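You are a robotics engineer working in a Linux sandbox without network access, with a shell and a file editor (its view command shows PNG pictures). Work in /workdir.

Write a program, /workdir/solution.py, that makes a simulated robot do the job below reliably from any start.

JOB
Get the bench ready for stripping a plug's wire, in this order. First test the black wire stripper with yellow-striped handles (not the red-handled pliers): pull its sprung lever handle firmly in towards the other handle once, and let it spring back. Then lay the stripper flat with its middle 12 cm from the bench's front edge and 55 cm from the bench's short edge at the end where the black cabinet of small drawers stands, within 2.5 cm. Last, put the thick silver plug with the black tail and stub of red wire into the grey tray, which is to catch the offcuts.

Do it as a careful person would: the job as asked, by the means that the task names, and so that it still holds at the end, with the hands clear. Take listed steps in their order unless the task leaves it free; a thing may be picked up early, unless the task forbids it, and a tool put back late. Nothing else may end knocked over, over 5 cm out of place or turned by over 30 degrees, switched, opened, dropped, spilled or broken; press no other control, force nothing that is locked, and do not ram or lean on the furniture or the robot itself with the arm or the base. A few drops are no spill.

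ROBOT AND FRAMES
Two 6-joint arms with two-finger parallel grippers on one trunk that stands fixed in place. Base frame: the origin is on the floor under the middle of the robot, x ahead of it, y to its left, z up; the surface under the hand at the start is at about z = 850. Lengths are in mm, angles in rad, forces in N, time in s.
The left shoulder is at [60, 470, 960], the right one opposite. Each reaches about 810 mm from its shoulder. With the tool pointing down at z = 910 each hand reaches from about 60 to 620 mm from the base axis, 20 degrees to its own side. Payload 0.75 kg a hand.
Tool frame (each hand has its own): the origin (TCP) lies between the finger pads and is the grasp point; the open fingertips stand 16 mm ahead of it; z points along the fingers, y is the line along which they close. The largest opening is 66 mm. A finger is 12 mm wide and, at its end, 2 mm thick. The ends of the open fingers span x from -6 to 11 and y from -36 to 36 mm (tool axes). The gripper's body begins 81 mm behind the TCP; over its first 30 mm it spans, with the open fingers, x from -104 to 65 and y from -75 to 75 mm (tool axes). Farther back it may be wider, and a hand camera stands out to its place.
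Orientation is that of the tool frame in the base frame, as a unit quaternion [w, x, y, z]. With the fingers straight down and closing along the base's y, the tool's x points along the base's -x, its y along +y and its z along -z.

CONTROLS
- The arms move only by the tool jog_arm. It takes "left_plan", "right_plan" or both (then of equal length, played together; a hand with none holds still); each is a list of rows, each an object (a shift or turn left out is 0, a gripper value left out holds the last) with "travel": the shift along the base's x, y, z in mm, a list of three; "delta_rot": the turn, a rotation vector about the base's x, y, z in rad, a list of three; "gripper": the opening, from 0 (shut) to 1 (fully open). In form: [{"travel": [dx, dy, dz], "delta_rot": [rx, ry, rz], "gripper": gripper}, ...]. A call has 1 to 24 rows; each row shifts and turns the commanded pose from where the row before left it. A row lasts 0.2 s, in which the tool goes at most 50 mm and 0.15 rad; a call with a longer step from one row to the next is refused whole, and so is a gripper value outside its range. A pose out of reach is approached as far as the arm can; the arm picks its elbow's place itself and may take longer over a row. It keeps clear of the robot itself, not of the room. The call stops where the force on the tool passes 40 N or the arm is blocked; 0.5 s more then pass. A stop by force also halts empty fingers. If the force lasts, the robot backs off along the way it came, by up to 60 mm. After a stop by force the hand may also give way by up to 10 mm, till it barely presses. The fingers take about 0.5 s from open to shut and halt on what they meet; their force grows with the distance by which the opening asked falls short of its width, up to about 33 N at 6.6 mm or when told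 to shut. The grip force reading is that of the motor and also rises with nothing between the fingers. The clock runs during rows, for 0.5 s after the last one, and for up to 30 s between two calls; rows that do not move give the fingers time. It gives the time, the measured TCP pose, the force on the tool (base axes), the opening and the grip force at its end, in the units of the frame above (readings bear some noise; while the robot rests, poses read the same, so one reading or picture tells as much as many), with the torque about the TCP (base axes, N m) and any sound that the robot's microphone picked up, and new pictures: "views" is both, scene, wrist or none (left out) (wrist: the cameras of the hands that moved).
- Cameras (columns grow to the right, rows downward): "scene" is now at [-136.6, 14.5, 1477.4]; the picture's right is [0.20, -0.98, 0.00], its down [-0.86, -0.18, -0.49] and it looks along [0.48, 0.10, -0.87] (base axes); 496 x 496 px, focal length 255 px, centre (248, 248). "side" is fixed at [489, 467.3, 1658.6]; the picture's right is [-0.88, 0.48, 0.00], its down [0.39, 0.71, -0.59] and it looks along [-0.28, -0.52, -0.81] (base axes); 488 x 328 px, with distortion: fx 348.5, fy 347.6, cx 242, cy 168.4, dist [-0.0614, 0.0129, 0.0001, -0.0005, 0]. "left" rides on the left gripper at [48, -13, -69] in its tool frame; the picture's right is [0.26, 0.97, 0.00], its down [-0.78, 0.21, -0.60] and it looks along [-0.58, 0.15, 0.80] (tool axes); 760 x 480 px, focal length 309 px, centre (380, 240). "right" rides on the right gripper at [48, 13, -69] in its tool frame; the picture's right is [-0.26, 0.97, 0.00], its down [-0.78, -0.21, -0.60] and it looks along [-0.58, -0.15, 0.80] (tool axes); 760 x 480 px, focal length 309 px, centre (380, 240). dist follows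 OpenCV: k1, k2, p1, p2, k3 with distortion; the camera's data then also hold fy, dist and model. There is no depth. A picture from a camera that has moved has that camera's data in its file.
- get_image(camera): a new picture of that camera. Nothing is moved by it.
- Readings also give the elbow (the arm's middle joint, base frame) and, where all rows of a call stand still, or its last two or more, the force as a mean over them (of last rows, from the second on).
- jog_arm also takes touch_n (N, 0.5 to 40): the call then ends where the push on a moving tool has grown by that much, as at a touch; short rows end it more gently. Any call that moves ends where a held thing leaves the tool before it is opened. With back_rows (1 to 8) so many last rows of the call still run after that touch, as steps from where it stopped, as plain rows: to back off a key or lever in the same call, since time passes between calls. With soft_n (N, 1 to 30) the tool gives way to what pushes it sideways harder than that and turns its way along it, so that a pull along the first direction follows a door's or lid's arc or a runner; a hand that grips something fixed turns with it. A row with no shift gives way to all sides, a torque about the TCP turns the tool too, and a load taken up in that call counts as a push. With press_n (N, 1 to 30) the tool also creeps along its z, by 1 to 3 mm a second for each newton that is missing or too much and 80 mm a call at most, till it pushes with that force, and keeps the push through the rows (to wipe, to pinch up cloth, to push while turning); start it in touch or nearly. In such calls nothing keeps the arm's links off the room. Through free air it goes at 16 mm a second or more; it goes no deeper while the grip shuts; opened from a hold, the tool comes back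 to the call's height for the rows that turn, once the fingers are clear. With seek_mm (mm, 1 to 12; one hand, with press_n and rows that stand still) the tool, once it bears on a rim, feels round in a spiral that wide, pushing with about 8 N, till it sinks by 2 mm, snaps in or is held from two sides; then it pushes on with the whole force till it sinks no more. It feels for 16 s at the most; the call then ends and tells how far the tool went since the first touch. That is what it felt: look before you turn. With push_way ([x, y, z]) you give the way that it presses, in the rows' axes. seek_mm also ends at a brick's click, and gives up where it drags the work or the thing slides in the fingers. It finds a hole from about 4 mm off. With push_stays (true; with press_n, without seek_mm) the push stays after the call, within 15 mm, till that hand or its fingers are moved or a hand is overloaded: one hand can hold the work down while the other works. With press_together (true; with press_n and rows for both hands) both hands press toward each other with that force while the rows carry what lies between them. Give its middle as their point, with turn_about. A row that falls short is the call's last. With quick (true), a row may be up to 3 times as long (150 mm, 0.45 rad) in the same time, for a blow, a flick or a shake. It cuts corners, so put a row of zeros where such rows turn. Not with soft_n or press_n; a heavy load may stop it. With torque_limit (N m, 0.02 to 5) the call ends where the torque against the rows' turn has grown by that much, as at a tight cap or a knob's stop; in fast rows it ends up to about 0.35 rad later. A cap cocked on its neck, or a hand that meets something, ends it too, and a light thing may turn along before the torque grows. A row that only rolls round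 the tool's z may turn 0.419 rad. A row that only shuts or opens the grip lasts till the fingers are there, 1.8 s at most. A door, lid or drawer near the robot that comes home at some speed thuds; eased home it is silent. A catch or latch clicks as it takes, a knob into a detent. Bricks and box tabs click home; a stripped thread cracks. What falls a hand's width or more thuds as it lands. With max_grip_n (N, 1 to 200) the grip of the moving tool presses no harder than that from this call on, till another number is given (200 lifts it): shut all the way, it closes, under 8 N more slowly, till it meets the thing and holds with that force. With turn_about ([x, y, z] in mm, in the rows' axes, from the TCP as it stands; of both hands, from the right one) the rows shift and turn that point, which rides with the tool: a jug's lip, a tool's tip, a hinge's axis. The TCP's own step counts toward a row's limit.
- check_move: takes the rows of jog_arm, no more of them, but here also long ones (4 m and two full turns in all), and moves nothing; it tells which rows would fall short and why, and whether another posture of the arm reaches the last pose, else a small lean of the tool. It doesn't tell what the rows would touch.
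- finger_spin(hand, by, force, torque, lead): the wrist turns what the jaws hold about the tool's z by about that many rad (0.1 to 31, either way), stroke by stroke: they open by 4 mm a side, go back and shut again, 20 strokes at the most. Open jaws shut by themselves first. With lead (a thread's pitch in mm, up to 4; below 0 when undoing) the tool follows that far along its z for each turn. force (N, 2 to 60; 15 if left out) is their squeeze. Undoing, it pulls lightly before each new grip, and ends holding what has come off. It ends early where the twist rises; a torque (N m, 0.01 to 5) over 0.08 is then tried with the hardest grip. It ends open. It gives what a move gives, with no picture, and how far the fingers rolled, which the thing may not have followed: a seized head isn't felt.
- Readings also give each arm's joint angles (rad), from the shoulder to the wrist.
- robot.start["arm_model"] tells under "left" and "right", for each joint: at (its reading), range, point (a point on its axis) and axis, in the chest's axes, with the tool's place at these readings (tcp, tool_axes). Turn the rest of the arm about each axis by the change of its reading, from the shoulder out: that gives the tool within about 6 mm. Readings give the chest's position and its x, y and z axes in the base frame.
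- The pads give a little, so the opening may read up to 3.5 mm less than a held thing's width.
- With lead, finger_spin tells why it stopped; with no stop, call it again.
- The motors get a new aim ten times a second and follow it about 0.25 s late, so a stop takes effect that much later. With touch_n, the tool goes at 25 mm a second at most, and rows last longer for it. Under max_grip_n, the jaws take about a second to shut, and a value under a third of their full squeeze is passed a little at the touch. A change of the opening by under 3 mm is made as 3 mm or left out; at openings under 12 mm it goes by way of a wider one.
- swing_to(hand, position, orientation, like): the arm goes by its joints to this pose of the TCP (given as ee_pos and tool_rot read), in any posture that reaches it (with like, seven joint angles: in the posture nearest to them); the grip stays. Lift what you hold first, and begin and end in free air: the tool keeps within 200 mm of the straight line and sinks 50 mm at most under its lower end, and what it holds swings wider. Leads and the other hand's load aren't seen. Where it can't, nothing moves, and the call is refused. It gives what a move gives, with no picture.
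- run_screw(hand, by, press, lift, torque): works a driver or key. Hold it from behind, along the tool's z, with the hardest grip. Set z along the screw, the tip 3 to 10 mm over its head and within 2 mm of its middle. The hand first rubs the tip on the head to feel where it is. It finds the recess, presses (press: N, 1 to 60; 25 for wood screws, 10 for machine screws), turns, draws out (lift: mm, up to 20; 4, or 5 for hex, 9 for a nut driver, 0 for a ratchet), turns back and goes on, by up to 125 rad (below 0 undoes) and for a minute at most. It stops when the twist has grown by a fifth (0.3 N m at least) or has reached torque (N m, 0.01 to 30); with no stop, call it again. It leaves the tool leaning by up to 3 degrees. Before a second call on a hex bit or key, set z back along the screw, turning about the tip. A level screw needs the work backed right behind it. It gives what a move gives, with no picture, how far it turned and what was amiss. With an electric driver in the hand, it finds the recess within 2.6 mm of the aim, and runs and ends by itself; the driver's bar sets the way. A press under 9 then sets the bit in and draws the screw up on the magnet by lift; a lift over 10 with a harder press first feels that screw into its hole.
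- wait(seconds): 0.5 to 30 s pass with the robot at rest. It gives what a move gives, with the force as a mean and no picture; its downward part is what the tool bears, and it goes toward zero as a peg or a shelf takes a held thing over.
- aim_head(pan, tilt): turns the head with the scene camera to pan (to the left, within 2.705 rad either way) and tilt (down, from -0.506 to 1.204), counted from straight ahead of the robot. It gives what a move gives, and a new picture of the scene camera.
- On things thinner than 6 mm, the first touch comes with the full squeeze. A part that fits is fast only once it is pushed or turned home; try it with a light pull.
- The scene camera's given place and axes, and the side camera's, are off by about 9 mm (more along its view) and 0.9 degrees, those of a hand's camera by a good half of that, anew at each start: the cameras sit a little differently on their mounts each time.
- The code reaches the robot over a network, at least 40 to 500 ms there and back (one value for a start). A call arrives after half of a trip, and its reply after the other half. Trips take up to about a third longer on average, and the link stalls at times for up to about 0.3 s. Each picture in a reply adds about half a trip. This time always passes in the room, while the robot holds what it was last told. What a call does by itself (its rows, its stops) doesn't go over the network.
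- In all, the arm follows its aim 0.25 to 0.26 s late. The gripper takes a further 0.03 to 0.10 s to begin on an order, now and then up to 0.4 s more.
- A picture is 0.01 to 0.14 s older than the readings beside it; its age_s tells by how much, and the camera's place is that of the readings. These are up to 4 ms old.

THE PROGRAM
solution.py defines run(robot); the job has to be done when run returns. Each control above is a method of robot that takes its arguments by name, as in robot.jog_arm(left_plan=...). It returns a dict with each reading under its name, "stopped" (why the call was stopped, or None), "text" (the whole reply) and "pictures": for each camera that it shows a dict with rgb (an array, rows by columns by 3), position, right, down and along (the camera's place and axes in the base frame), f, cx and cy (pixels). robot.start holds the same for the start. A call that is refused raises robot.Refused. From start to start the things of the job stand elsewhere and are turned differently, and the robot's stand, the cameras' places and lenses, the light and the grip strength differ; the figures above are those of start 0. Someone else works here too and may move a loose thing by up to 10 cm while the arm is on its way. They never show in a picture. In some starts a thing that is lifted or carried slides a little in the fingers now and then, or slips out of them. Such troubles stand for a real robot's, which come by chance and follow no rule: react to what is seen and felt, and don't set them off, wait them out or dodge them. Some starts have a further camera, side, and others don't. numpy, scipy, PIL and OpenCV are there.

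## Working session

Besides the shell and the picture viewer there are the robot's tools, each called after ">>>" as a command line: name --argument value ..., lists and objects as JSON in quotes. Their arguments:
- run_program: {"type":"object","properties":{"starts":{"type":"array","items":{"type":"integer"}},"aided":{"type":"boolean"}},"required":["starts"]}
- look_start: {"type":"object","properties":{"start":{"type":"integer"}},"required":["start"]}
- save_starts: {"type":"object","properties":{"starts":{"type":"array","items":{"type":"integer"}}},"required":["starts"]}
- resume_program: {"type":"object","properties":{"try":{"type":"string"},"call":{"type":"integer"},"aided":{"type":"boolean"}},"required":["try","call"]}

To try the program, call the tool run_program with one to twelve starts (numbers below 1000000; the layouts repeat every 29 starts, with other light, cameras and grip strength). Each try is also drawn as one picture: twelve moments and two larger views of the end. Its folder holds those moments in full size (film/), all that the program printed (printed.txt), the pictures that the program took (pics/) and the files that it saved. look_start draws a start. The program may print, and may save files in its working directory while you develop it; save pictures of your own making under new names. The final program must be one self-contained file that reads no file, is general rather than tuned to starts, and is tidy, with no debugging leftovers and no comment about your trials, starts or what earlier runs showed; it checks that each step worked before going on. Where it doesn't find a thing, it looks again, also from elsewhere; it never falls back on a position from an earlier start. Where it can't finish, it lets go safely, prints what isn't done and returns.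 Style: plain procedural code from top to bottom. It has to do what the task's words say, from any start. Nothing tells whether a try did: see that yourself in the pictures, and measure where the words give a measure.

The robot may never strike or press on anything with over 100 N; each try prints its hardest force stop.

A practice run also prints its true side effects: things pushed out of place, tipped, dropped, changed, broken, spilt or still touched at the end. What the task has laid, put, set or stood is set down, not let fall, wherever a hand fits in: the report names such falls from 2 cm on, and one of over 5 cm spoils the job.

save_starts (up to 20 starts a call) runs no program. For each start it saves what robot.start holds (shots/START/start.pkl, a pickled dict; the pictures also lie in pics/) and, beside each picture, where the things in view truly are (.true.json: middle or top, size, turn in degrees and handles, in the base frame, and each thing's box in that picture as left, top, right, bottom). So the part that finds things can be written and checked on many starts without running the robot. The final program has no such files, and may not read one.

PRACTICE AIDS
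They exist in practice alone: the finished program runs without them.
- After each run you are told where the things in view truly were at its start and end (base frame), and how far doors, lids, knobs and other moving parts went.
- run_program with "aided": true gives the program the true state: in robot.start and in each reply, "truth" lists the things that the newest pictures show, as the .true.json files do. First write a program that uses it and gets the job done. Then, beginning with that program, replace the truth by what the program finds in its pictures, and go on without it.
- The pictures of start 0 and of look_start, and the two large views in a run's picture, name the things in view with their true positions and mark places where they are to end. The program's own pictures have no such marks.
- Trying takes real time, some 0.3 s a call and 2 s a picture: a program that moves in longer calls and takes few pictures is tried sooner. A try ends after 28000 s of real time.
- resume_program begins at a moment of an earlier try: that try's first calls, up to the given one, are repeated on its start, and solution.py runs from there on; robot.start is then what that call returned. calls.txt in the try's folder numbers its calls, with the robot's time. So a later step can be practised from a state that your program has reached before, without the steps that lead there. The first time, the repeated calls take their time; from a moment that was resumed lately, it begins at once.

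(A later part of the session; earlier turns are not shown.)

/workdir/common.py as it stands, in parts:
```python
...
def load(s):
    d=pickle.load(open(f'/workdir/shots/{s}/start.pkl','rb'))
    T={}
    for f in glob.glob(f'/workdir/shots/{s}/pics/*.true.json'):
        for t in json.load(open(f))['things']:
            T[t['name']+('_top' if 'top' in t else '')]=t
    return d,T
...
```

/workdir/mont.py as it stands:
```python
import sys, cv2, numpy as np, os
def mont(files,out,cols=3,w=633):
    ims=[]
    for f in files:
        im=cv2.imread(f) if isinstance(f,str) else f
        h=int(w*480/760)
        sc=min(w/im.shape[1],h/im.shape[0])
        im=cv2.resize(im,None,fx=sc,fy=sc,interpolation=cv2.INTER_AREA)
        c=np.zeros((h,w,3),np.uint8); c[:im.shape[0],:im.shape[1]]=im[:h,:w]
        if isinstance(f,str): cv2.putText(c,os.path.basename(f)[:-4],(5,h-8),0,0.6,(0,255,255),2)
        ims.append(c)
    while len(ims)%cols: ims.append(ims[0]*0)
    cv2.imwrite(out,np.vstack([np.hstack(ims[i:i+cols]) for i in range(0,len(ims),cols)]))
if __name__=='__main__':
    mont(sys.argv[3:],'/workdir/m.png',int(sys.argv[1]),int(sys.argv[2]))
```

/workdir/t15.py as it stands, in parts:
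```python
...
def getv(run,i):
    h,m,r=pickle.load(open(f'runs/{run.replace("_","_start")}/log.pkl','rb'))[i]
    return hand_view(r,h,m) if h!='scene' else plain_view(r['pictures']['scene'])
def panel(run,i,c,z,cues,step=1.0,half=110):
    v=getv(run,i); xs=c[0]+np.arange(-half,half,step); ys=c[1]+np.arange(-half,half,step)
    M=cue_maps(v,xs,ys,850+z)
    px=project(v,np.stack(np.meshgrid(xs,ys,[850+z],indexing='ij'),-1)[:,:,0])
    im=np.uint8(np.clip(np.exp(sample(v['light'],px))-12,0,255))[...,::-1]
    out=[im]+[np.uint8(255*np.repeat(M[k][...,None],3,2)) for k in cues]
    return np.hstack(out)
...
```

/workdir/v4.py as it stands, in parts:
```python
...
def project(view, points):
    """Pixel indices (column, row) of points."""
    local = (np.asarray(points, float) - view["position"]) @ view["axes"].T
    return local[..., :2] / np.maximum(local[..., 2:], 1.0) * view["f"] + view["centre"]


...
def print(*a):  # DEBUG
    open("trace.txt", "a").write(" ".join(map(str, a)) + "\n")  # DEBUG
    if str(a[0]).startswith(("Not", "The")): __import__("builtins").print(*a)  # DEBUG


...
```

```bash
cd /workdir && python sm.py 011; awk '/Done: laying/{f=1} f' runs/011_start111/trace.txt | cut -c1-170 | head -120
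```

```text
== runs/011_start110 OK
  shifts ['[-106 -241 0 ]', '[-0 0 0 ]', '[0 1 0 ]'] ends ['ends [[-23.0, 3.0], [41.0, -5.0]] 0.94 0.54'] scenes 4 looks 27
   l wmax 545 Fmax 25 held z (37, 17) sq ['46.5/33']
   r wmax 549 Fmax 23 held z (48, 15) sq []
   fits [0.94, 0.97, 1.0, 1.0]
== runs/011_start111 ['Not done: putting the plug into the tray', "Not done: checking the stripper's place at the end"]
  shifts ['[ 73 -207 0 ]', '[ 4 -2 0 ]'] ends [] scenes 7 looks 55
   l wmax 543 Fmax 23 held z (30, 13) sq ['46.5/22']
   r wmax 551 Fmax 30 held z None sq []
   fits [0.72, 0.83, 0.86, 0.89]
== runs/011_start112 OK
  shifts ['[ 62 -213 0 ]', '[ 53 -158 0 ]', '[ 2 -6 0 ]', '[ 2 -6 0 ]'] ends ['ends [[32.0, -3.0], [-32.0, -3.0]] 0.89 0.78'] scenes 4 looks 29
   l wmax 560 Fmax 21 held z (32, 10) sq ['47.4/33']
   r wmax 520 Fmax 20 held z (46, 12) sq []
   fits [0.78, 0.81, 0.97, 1.0]
== runs/011_start113 OK
  shifts ['[ -14 -189 0 ]', '[ 3 -152 0 ]', '[7 2 0 ]', '[7 4 0 ]'] ends ['ends [[32.0, 21.0], [-31.0, 12.0]] 0.9 0.8'] scenes 4 looks 38
   l wmax 545 Fmax 25 held z (37, 13) sq ['46.4/33']
   r wmax 555 Fmax 26 held z (48, 18) sq []
    ! l t87 [372.  198.3 904. ] [-79.   0.  -5.] err [ 4.2  0.3 14.5] w425 F7 Fz3 o0.0 g25 stopped in row 3 (left hand): the held thing left the tool; the c
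    ! r t189 [ 516.4 -141.   918.2] [-9. 16. -3.] err [22.  45.3  8.1] w537 F5 Fz1 o0.0 g26 stopped in row 1 (right hand): the held thing left the tool; the
   fits [0.86, 0.92, 0.94, 0.97]
== runs/011_start114 OK
  shifts ['[ -64 -208 0 ]', '[-3 -5 0 ]', '[-2 -6 0 ]'] ends ['ends [[-28.0, 3.0], [36.0, -2.0]] 0.79 0.73'] scenes 4 looks 23
   l wmax 534 Fmax 20 held z (29, 11) sq ['45.8/21']
   r wmax 509 Fmax 21 held z (46, 14) sq []
   fits [0.81, 0.86, 0.94, 0.94]
== runs/011_start115 OK
  shifts ['[-102 -206 0 ]', '[11 3 0 ]', '[7 2 0 ]', '[7 2 0 ]'] ends ['ends [[-38.0, 1.0], [26.0, -3.0]] 0.83 0.67'] scenes 4 looks 28
   l wmax 567 Fmax 29 held z (27, 24) sq ['46.8/33']
   r wmax 462 Fmax 19 held z (42, 12) sq []
   fits [0.78, 0.94, 0.94, 0.97]
== runs/011_start116 OK
  shifts ['[ 21 -185 0 ]', '[ 0 -5 0 ]', '[-0 -4 0 ]'] ends ['ends [[-32.0, 4.0], [32.0, -5.0]] 0.88 0.82'] scenes 4 looks 23
   l wmax 537 Fmax 22 held z (33, 10) sq ['45.6/33']
   r wmax 542 Fmax 24 held z (44, 13) sq []
   fits [0.78, 0.81, 0.83, 0.86]
== runs/011_start117 OK
  shifts ['[ -18 -219 0 ]', '[ 53 -211 0 ]', '[ 3 -4 0 ]', '[ 2 -2 0 ]'] ends ['ends [[-34.0, -8.0], [30.0, -8.0]] 0.85 0.75'] scenes 4 looks 32
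   l wmax 535 Fmax 19 held z (28, 11) sq ['46.9/31']
   r wmax 516 Fmax 22 held z (45, 12) sq []
   fits [0.75, 0.78, 0.89, 0.89]
== runs/011_start118 OK
  shifts ['[ 6 -190 0 ]', '[ 25 -250 0 ]', '[ 24 -202 0 ]', '[ 1 -2 0 ]', '[ 1 -0 0 ]'] ends ['ends [[35.0, -5.0], [-29.0, -9.0]] 0.83 0.83'] scenes 4 looks 43
   l wmax 533 Fmax 20 held z (30, 13) sq ['46.2/30']
   r wmax 508 Fmax 18 held z (44, 14) sq []
    ! l t99 [288.5 295.1 897. ] [-56.  -0.  -2.] err [-1.9 46.1  7.2] w313 F3 Fz-1 o0.0 g24 stopped in row 1 (left hand): the held thing left the tool; the 
    ! r t188 [269.6 -73.2 904.8] [120.   0.  -0.] err [-0.3  1.3  2.2] w471 F5 Fz-3 o0.0 g24 stopped in row 1 (right hand): the held thing left the tool; th
   fits [0.78, 0.89, 0.92, 0.94]
== runs/011_start119 OK
  shifts ['[ -8 -210 0 ]', '[9 1 0 ]', '[8 0 0 ]'] ends ['ends [[-33.0, 14.0], [30.0, 1.0]] 0.9 0.83'] scenes 4 looks 23
   l wmax 520 Fmax 18 held z (31, 11) sq ['46.9/33']
   r wmax 511 Fmax 19 held z (48, 13) sq []
   fits [0.72, 0.94, 0.97, 0.97]
Done: laying the stripper at its place
l t96 [ 313.9  441.3 1073.6] [-1.  0.  0.] err [ 4.  -5.1  3.6] w405 F15 Fz6 o66.1 g0  
  scene 14
  guess [ 451. -248.] 0.72
r t101 [ 447.8 -278.3 1023.5] [88.  1. -0.] err [-2.2 -1.8 -2.5] w509 F21 Fz-8 o66.1 g0  
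  look 15
  see [ 440. -252.] 88 {'score': 0.83, 'grey': 0.83}
r t104 [ 440.4 -266.9  973.4] [89. -0. -0.] err [0.5 2.1 7.4] w480 F8 Fz8 o66.1 g0  
  look 16
  see [ 445. -254.] 88 {'score': 0.81, 'grey': 0.81}
r t108 [ 314.5 -444.4 1065. ] [ 0. -1.  1.] err [ 4.6  2.2 -5. ] w400 F14 Fz5 o66.1 g0  
  scene 17
  guess [ 588. -320.] 0.25
r t114 [ 544.2 -379.9 1019.2] [84. -9. -6.] err [-7.4 -0.  -3.5] w525 F21 Fz-6 o66.1 g0  
  look 18
  see [ 602. -197.] 48 {'score': 0.25, 'black': 0.54, 'red': 0.06, 'silver': 0.16}
  see [ 638. -345.] 80 {'score': 0.17, 'black': 0.44, 'red': -0.01, 'silver': 0.07}
  see [ 630. -267.] -16 {'score': 0.15, 'black': 0.38, 'red': 0.04, 'silver': 0.03}
r t119 [ 316.7 -446.3 1072.5] [ 0. -1.  0.] err [6.8 0.3 2.5] w406 F14 Fz6 o66.1 g0  
  scene 19
  guess [524.  -8.] 0.3
r t124 [ 469.5 -125.9 1007.4] [ 76.  -6. -25.] err [-6.  -7.  -2.2] w511 F20 Fz-5 o66.1 g0  
  look 20
  see [516. -10.] 84 {'score': 0.38, 'black': 0.32, 'red': 0.48, 'silver': 0.36}
r t128 [486.5 -78.9 940.6] [ 84. -10. -23.] err [-3.8 -2.  -1.8] w525 F21 Fz-2 o66.1 g0  
  look 21
  see [520. -10.] 84 {'score': 0.3, 'black': 0.2, 'red': 0.5, 'silver': 0.19}
  see [542.  -2.] 124 {'score': 0.08, 'black': 0.06, 'red': 0.24, 'silver': -0.06}
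  see [524.  10.] -88 {'score': 0.08, 'black': 0.14, 'red': 0.05, 'silver': 0.04}
r t131 [ 481.1 -112.6  993.7] [ 84.  -9. -22.] err [  5.7   7.3 -17. ] w524 F15 Fz-1 o66.1 g0  
  look 22
  see [520. -10.] 88 {'score': 0.41, 'black': 0.39, 'red': 0.42, 'silver': 0.42}
r t134 [491.8 -83.8 961.2] [ 88. -13. -23.] err [-4.  -7.  18.9] w527 F21 Fz-3 o66.1 g0  
  look 23
  see [524.  -8.] 88 {'score': 0.29, 'black': 0.3, 'red': 0.22, 'silver': 0.34}
  see [520.  16.] -60 {'score': 0.09, 'black': 0.23, 'red': -0.13, 'silver': 0.17}
  see [522. -28.] -92 {'score': 0.04, 'black': 0.01, 'red': -0.17, 'silver': 0.27}
r t138 [ 485.8 -116.6  994.1] [ 88. -12. -23.] err [  4.2   5.7 -15.5] w522 F23 Fz2 o66.1 g0  
  look 24
  see [518.  -8.] 84 {'score': 0.43, 'black': 0.43, 'red': 0.29, 'silver': 0.57}
r t141 [488.9 -80.3 957.5] [ 84. -12. -24.] err [-3.4 -4.4 15.1] w527 F21 Fz-3 o66.1 g0  
  look 25
  see [522.  -8.] 84 {'score': 0.4, 'black': 0.4, 'red': 0.24, 'silver': 0.56}
r t144 [504.8 -54.3 899.5] [ 84. -12. -25.] err [-1.2 -2.2 -1.4] w534 F22 Fz1 o66.1 g0  
  look 26
  see [526. -10.] 88 {'score': 0.16, 'black': 0.08, 'red': 0.21, 'silver': 0.19}
  see [550. -46.] 152 {'score': 0.06, 'black': 0.04, 'red': 0.14, 'silver': 0.0}
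  see [554. -26.] -172 {'score': 0.04, 'black': -0.03, 'red': 0.16, 'silver': -0.01}
r t147 [507.6 -50.8 927.5] [ 84. -11. -24.] err [  1.3   2.1 -22.5] w550 F10 Fz-9 o66.1 g0  
r t148 [506.8 -51.8 946.5] [ 84. -12. -25.] err [ 0.5  1.1 -3.5] w551 F10 Fz-10 o66.1 g0  
r t149 [508.3 -52.7 956. ] [ 84. -13. -25.] err [2.  0.2 6. ] w550 F30 Fz2 o66.1 g0  
r t150 [ 481.8 -112.5 1017.4] [ 84. -12. -24.] err [3.2 6.1 7.2] w526 F23 Fz2 o66.1 g0  
  look 27
  see [518. -10.] 88 {'score': 0.36, 'black': 0.36, 'red': 0.35, 'silver': 0.36}
  see [648. -84.] 80 {'score': 0.25, 'black': -0.07, 'red': 0.89, 'silver': -0.07}
  see [ 620. -138.] 36 {'score': 0.25, 'black': -0.07, 'red': 0.88, 'silver': -0.06}
r t156 [ 311.5 -449.4 1089.5] [ 1. -2. -1.] err [ 1.6 -2.8 19.5] w414 F15 Fz6 o66.1 g0  
  scene 28
  guess [518.  -8.] 0.23
r t162 [ 462.7 -121.1 1006.4] [ 80.  -9. -23.] err [-8.1 -6.2 -4.3] w510 F18 Fz-5 o66.1 g0  
  look 29
  see [516. -10.] 84 {'score': 0.44, 'black': 0.34, 'red': 0.53, 'silver': 0.46}
r t165 [491.9 -77.9 942.8] [ 84. -10. -23.] err [-0.1  0.2  0.1] w531 F21 Fz-2 o66.1 g0  
  look 30
  see [524.  -2.] 84 {'score': 0.32, 'black': 0.42, 'red': -0.04, 'silver': 0.59}
  see [524.  18.] 88 {'score': 0.12, 'black': 0.06, 'red': -0.06, 'silver': 0.37}
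  see [524. -22.] -80 {'score': 0.07, 'black': 0.07, 'red': -0.15, 'silver': 0.27}
r t168 [ 481.1 -113.5  995.7] [ 84.  -9. -23.] err [  5.7   7.4 -15. ] w524 F23 Fz2 o66.1 g0  
  look 31
  see [520. -10.] 88 {'score': 0.42, 'black': 0.37, 'red': 0.49, 'silver': 0.41}
r t172 [489.  -84.3 957.9] [ 88. -13. -23.] err [-6.8 -7.5 15.6] w525 F21 Fz-3 o66.1 g0  
  look 32
  see [524.  -2.] 84 {'score': 0.33, 'black': 0.41, 'red': -0.04, 'silver': 0.61}
  see [522. -24.] -88 {'score': 0.17, 'black': 0.2, 'red': -0.06, 'silver': 0.38}
  see [526.  18.] 84 {'score': 0.11, 'black': 0.06, 'red': -0.07, 'silver': 0.34}
r t175 [ 485.3 -115.   991.9] [ 88. -11. -22.] err [  3.7   7.3 -17.7] w525 F8 Fz-5 o66.1 g0  
  look 33
  see [518.  -8.] 84 {'score': 0.46, 'black': 0.47, 'red': 0.36, 'silver': 0.56}
r t178 [489.7 -81.9 962.2] [ 84. -12. -24.] err [-3.6 -6.  19.8] w525 F18 Fz-2 o66.1 g0  
  look 34
  see [522.  -8.] 84 {'score': 0.45, 'black': 0.47, 'red': 0.19, 'silver': 0.68}
r t181 [504.7 -53.4 898.2] [ 84. -12. -25.] err [-1.3 -2.3 -2.7] w535 F22 Fz-0 o66.1 g0  
  look 35
  see [528.  -2.] 80 {'score': 0.35, 'black': 0.35, 'red': -0.0, 'silver': 0.7}
  see [526. -28.] -92 {'score': 0.21, 'black': 0.17, 'red': -0.01, 'silver': 0.48}
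  see [530.  18.] 80 {'score': 0.15, 'black': 0.08, 'red': -0.05, 'silver': 0.43}
r t184 [506.1 -50.7 925.1] [ 84. -11. -24.] err [  0.6   1.2 -24.9] w550 F10 Fz-9 o66.1 g0  
r t186 [507.3 -51.4 949.8] [ 83. -12. -25.] err [ 1.8  0.5 -0.2] w550 F8 Fz-8 o66.1 g0  
r t187 [ 483.6 -112.  1022. ] [ 84. -12. -24.] err [ 5.   5.6 11.8] w530 F24 Fz3 o66.1 g0  
  look 36
  see [518. -10.] 84 {'score': 0.33, 'black': 0.35, 'red': 0.24, 'silver': 0.4}
  see [650. -84.] 80 {'score': 0.25, 'black': -0.06, 'red': 0.89, 'silver': -0.08}
  see [ 646. -104.] 88 {'score': 0.23, 'black': -0.09, 'red': 0.87, 'silver': -0.09}
  guess [ 646. -368.] 0.23
r t191 [ 579.7 -438.1 1036. ] [ 76. -15. -14.] err [-6.  -1.5 18.4] w530 F23 Fz-9 o66.1 g0  
  look 37
  see [ 760. -268.] 64 {'score': 0.21, 'black': 0.21, 'red': 0.67, 'silver': -0.24}
  see [ 627. -266.] -12 {'score': 0.16, 'black': 0.37, 'red': 0.06, 'silver': 0.05}
  see [ 638. -346.] 80 {'score': 0.15, 'black': 0.41, 'red': -0.01, 'silver': 0.06}
  guess [ 581. -312.] 0.22
r t194 [ 546.9 -371.7 1022.6] [76. -9. -7.] err [ 5.6 -0.6 -0.8] w528 F9 Fz5 o66.1 g0  
  look 38
  see [ 605. -196.] 56 {'score': 0.22, 'black': 0.53, 'red': -0.1, 'silver': 0.24}
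  see [ 652. -274.] 160 {'score': 0.16, 'black': 0.5, 'red': -0.02, 'silver': -0.01}
  see [ 629. -264.] -20 {'score': 0.15, 'black': 0.41, 'red': 0.03, 'silver': 0.02}
r t200 [ 311.9 -444.7 1071.9] [ 0. -1.  1.] err [2.  1.9 1.9] w403 F14 Fz5 o66.1 g0  
  scene 39
  guess [531.   0.] 0.25
r t206 [ 468.  -116.1 1005.8] [ 72.  -6. -26.] err [-6.7 -5.6 -2.5] w510 F19 Fz-4 o66.1 g0  
  look 40
  see [519.  -6.] 88 {'score': 0.37, 'black': 0.47, 'red': 0.15, 'silver': 0.51}
r t209 [495.2 -76.3 940.8] [ 88. -13. -23.] err [-0.2 -1.4 -0.9] w530 F21 Fz-1 o66.1 g0  
  look 41
  see [522. -10.] 84 {'score': 0.27, 'black': 0.19, 'red': 0.42, 'silver': 0.19}
  see [551. -32.] -180 {'score': 0.08, 'black': 0.04, 'red': 0.21, 'silver': -0.02}
  see [526.  10.] -92 {'score': 0.07, 'black': 0.15, 'red': 0.02, 'silver': 0.03}
r t212 [ 486.9 -110.2  994.3] [ 88. -11. -22.] err [  5.8   8.6 -15.3] w527 F23 Fz3 o66.1 g0  
  look 42
  see [518. -10.] 84 {'score': 0.41, 'black': 0.35, 'red': 0.42, 'silver': 0.44}
r t215 [488.1 -82.3 962.4] [ 84. -12. -24.] err [-4.7 -4.9 20. ] w525 F7 Fz3 o66.1 g0  
```

```bash
cd /workdir && cat lg.py t15.py t10.py; python lg.py 3 620 011_111:20,21,23,26,30,35
```

```text
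import pickle,sys,cv2
from mont import mont
ims=[]
for a in sys.argv[3:]:
    run,idx=a.split(':'); L=pickle.load(open(f'runs/{run.replace("_","_start")}/log.pkl','rb'))
    for i in idx.split(','):
        h,m,r=L[int(i)]; im=r['pictures'][h]['rgb'][...,::-1].copy(); cv2.putText(im,f'{run}:{i}',(5,im.shape[0]-8),0,0.8,(0,255,255),2); ims.append(im)
mont(ims,'o.png',int(sys.argv[1]),int(sys.argv[2]))
import pickle,sys
from solution import *
from builtins import print
from mont import mont
def getv(run,i):
    h,m,r=pickle.load(open(f'runs/{run.replace("_","_start")}/log.pkl','rb'))[i]
    return hand_view(r,h,m) if h!='scene' else plain_view(r['pictures']['scene'])
def panel(run,i,c,z,cues,step=1.0,half=110):
    v=getv(run,i); xs=c[0]+np.arange(-half,half,step); ys=c[1]+np.arange(-half,half,step)
    M=cue_maps(v,xs,ys,850+z)
    px=project(v,np.stack(np.meshgrid(xs,ys,[850+z],indexing='ij'),-1)[:,:,0])
    im=np.uint8(np.clip(np.exp(sample(v['light'],px))-12,0,255))[...,::-1]
    out=[im]+[np.uint8(255*np.repeat(M[k][...,None],3,2)) for k in cues]
    return np.hstack(out)
if __name__=='__main__':
    A=[panel(r,i,c,25,['grey'],1.0) for r,i,c in (('008_6',26,(400,-200)),('008_21',21,(400,-257)),('008_24',22,(445,-255)),('008_33',21,(400,-241)))]
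    B=[panel(r,i,c,9,['lighter','darker','red'],1.0) for r,i,c in (('008_6',63,(400,-200)),('008_21',24,(400,-257)),('008_24',25,(445,-255)),('008_6',29,(400,-200)))]
    cv2.imwrite('o.png',np.hstack([np.vstack(A),np.vstack(B)]))
import pickle,sys,time,glob,re,builtins
import solution as S
from solution import *
from builtins import print
def fmt(f): return (f['origin'][:2].round().tolist(), round(np.degrees(heading(f['rotation']))), [round(f[k],2) for k in list(f)[2:]])
def show(run,i,shape,c,span=130,n=2):
    h,m,r=pickle.load(open(f'runs/{run.replace("_","_start")}/log.pkl','rb'))[i]
    v=hand_view(r,h,m) if h!='scene' else plain_view(r['pictures']['scene'])
    t=time.time(); F=match(v,shape,c,span,shape['step'] if h!='scene' else 2.5,n); print(run,i,[fmt(f) for f in F],round(time.time()-t,1))
if __name__=='__main__':
    for i in (19,20,21,22,23,24,25): show('007_24',i,PLUG,(525,0),130 if i in(19,21) else 40)
    for i in (18,19,20,21): show('007_8',i,PLUG,(525,0),40)
    for i in (22,23,24,25): show('007_12',i,PLUG,(520,-120),40)
    print('tray')
    for r,i,c in (('007_24',28,(450,-250)),('007_8',24,(450,-250)),('007_12',28,(450,-300)),('007_14',-1,(400,-200)),('007_24',17,(450,-250)),('007_8',16,(450,-250)),('007_12',20,(450,-300))):
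        show(r,i,TRAY,c,40,1); show(r,i,PLUG_ON_GREY,c,60)
    print('scene')
    for r,i,f in (('007_24',18,270),('007_8',17,270),('007_12',21,270),('007_14',0,220),('006_3',0,220)):
        for sh in (PLUG,TRAY,STRIPPER): show(r,i,sh,(f+170,0),(210,520),3)
```

View /workdir/o.png

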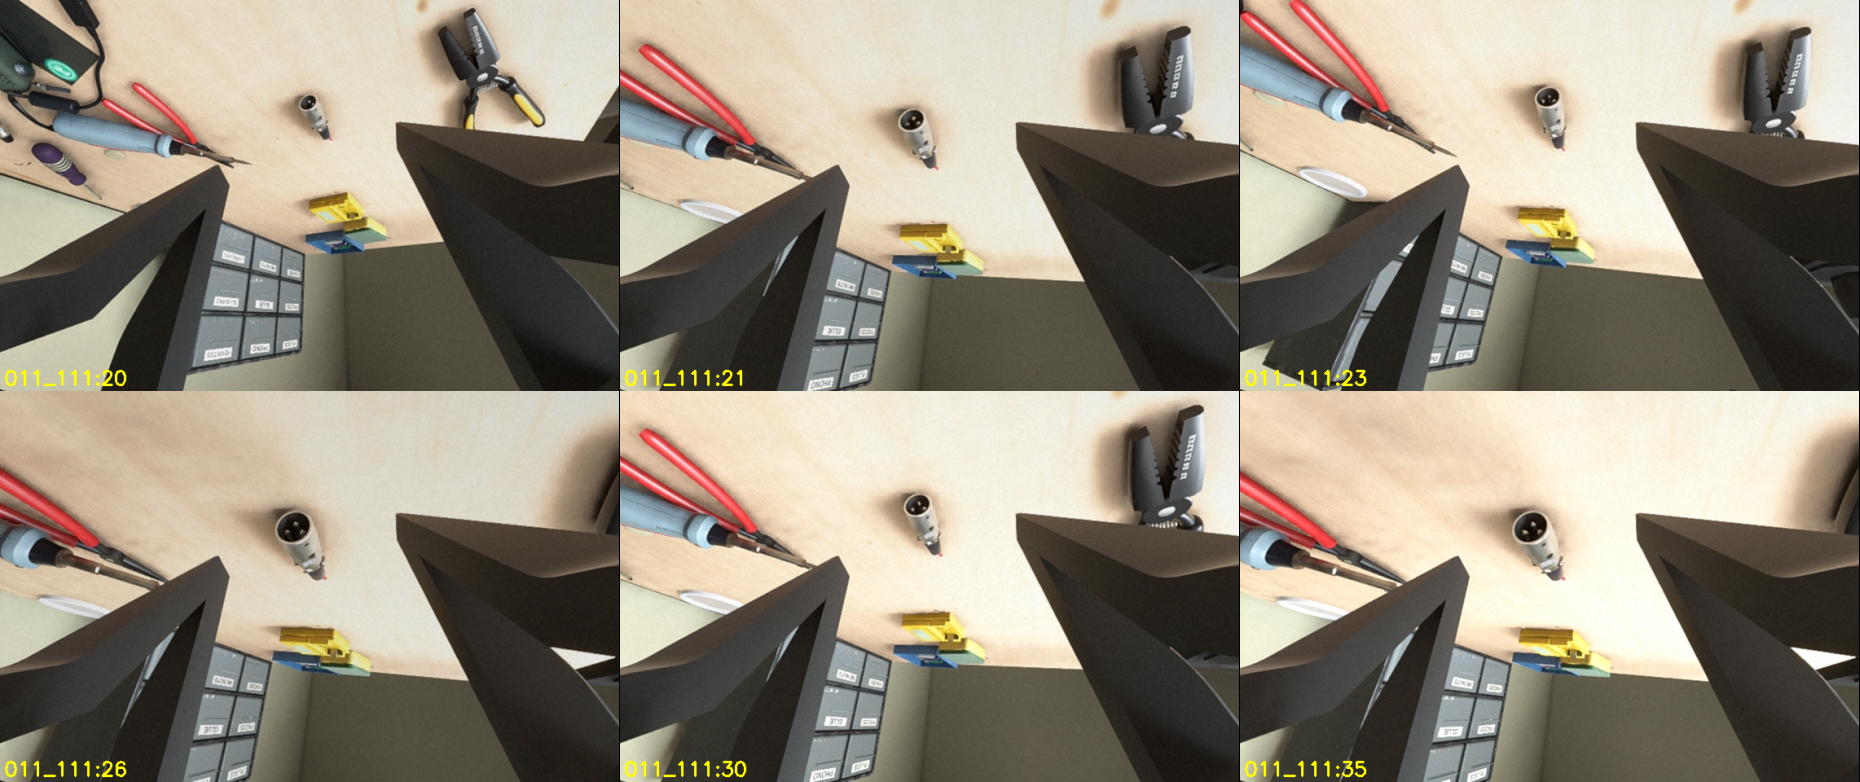

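```bash
cd /workdir && cat > t22.py <<'E'
from t15 import *
rows=[panel('011_111',i,(525,0),9,['black','silver','red','dark'],0.7,half=90) for i in (20,21,26,35)]
cv2.imwrite('o.png',np.vstack(rows))
for i in (20,21,26,35):
    v=getv('011_111',i)
    for name,p in (('barrel',(522,-30,866)),('bench',(560,-30,850)),('bench2',(490,0,850)),('bench3',(600,-60,850)),('tail',(527,5,862))):
        px=project(v,np.array(p,float)); c=np.exp(v['light'][int(px[1])-1:int(px[1])+2,int(px[0])-1:int(px[0])+2]).mean((0,1))-12
        print(i,name,c.round(),end=' | ')
    print()
E
python t22.py
```

```text
20 barrel [145. 129. 107.] | 20 bench [226. 204. 175.] | 20 bench2 [232. 223. 203.] | 20 bench3 [232. 214. 187.] | 20 tail [175. 151. 124.] | 
21 barrel [123. 123. 116.] | 21 bench [226. 205. 178.] | 21 bench2 [233. 230. 215.] | 21 bench3 [232. 216. 191.] | 21 tail [78. 69. 60.] | 
26 barrel [169. 168. 166.] | 26 bench [205. 182. 154.] | 26 bench2 [221. 217. 201.] | 26 bench3 [217. 198. 172.] | 26 tail [73. 69. 69.] | 
35 barrel [165. 166. 159.] | 35 bench [235. 208. 176.] | 35 bench2 [254. 253. 234.] | 35 bench3 [251. 229. 199.] | 35 tail [87. 84. 81.] | 
```

View /workdir/o.png

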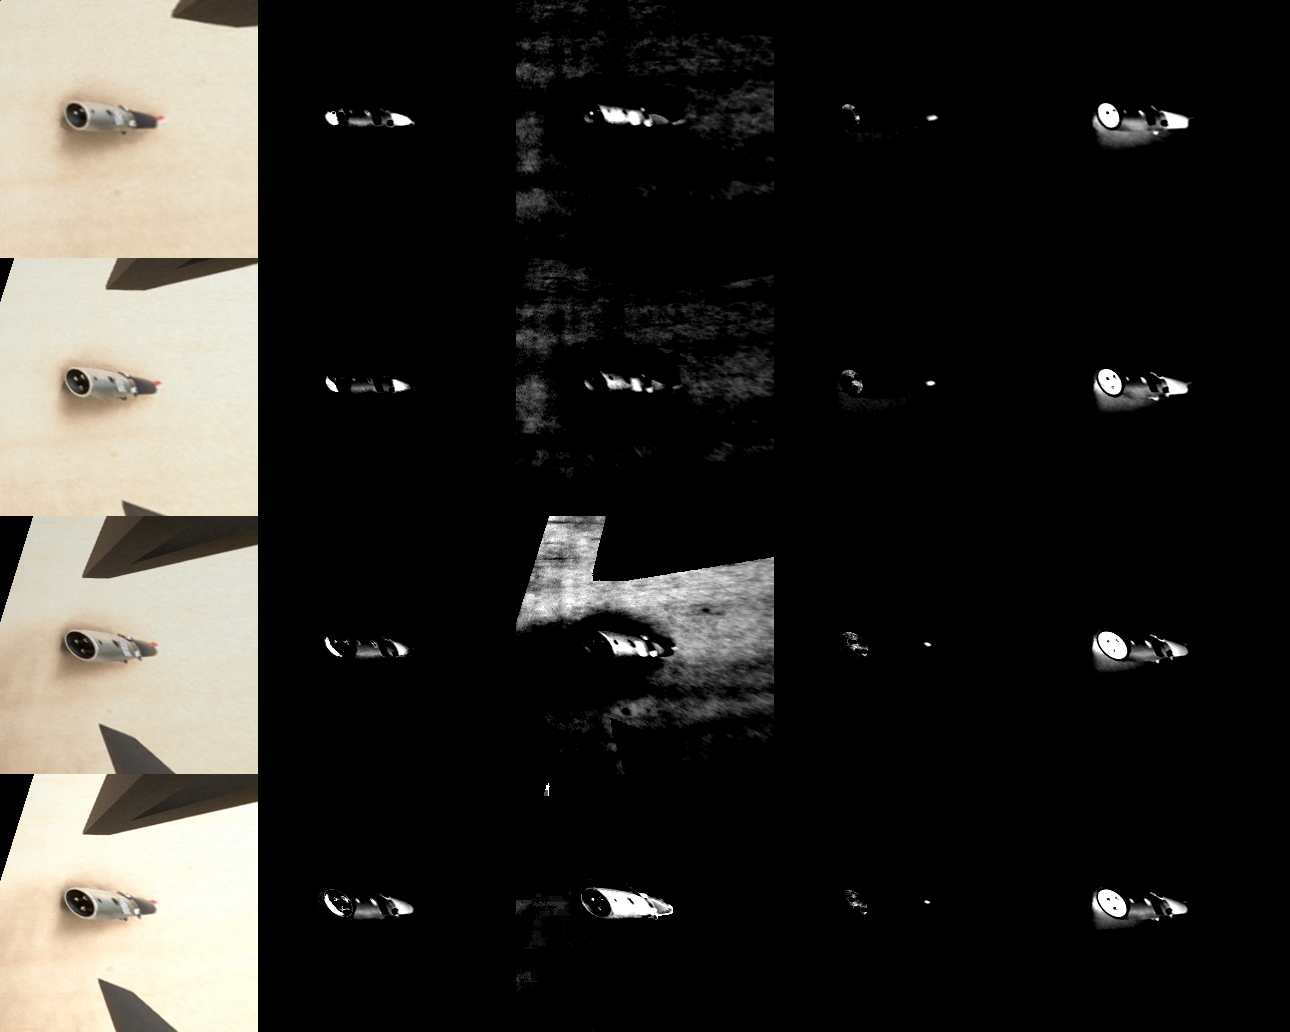

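```bash
cd /workdir && nproc && ls runs/011_start111 runs/011_start111/* | head -40; cat common.py; python - <<'E'
from common import load
s,t=load(24)
print(type(t)); print(t if not isinstance(t,dict) else list(t.items())[:3])
E
```

```text
2
runs/011_start111/calls.txt
runs/011_start111/film.png
runs/011_start111/log.pkl
runs/011_start111/printed.txt
runs/011_start111/solution.py
runs/011_start111/trace.txt

runs/011_start111:
calls.txt
film
film.png
log.pkl
pics
printed.txt
solution.py
trace.txt

runs/011_start111/film:
00_0s.png
01_13s.png
02_31s.png
03_58s.png
04_75s.png
05_97s.png
06_119s.png
07_144s.png
08_166s.png
09_201s.png
10_238s.png
11_290s.png

runs/011_start111/pics:
000_left.json
000_left.png
000_right.json
000_right.png
000_scene.json
000_scene.png
000_side.json
000_side.png
import pickle, json, glob, numpy as np, cv2
from scipy.spatial.transform import Rotation as Rot
def R_of(q): return Rot.from_quat([q[1],q[2],q[3],q[0]]).as_matrix()
def load(s):
    d=pickle.load(open(f'/workdir/shots/{s}/start.pkl','rb'))
    T={}
    for f in glob.glob(f'/workdir/shots/{s}/pics/*.true.json'):
        for t in json.load(open(f))['things']:
            T[t['name']+('_top' if 'top' in t else '')]=t
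    return d,T
def proj(p,X):
    X=np.atleast_2d(np.array(X,float))-np.array(p['position'])
    z=X@np.array(p['along'])
    return np.stack([p['cx']+p['f']*(X@np.array(p['right']))/z,p['cy']+p['f']*(X@np.array(p['down']))/z],-1)
def ortho(p,x0,x1,y0,y1,z=850,res=1.0):
    xs=np.arange(x1,x0,-res); ys=np.arange(y1,y0,-res)
    Y,X=np.meshgrid(ys,xs)
    P=np.stack([X,Y,np.full_like(X,z)],-1).reshape(-1,3)
    uv=proj(p,P).reshape(X.shape+(2,)).astype(np.float32)
    return cv2.remap(p['rgb'],uv[...,0]-0.5,uv[...,1]-0.5,cv2.INTER_CUBIC)
<class 'dict'>
[('wire stripper lever', {'name': 'wire stripper lever', 'centre': [297.0, 260.0, 857.0], 'moves': 'turns', 'axis': [0.0, 0.0, -1.0], 'pivot': [301.0, 227.0, 857.0], 'now': -0.0, 'shut_open': [0.0, 11.0], 'box': [317, 70, 474, 113]}), ('wire stripper', {'name': 'wire stripper', 'centre': [318.0, 252.0, 856.0], 'size': [163.0, 76.0, 14.0], 'yaw': -90.0, 'tilt': 0, 'foot_top_z': [849.0, 864.0], 'box': [321, 52, 447, 159]}), ('workbench front strip_top', {'name': 'workbench front strip', 'top': [410.0, -300.0, 850.0], 'size': [1700.0, 240.0], 'yaw': -90.0})]
```

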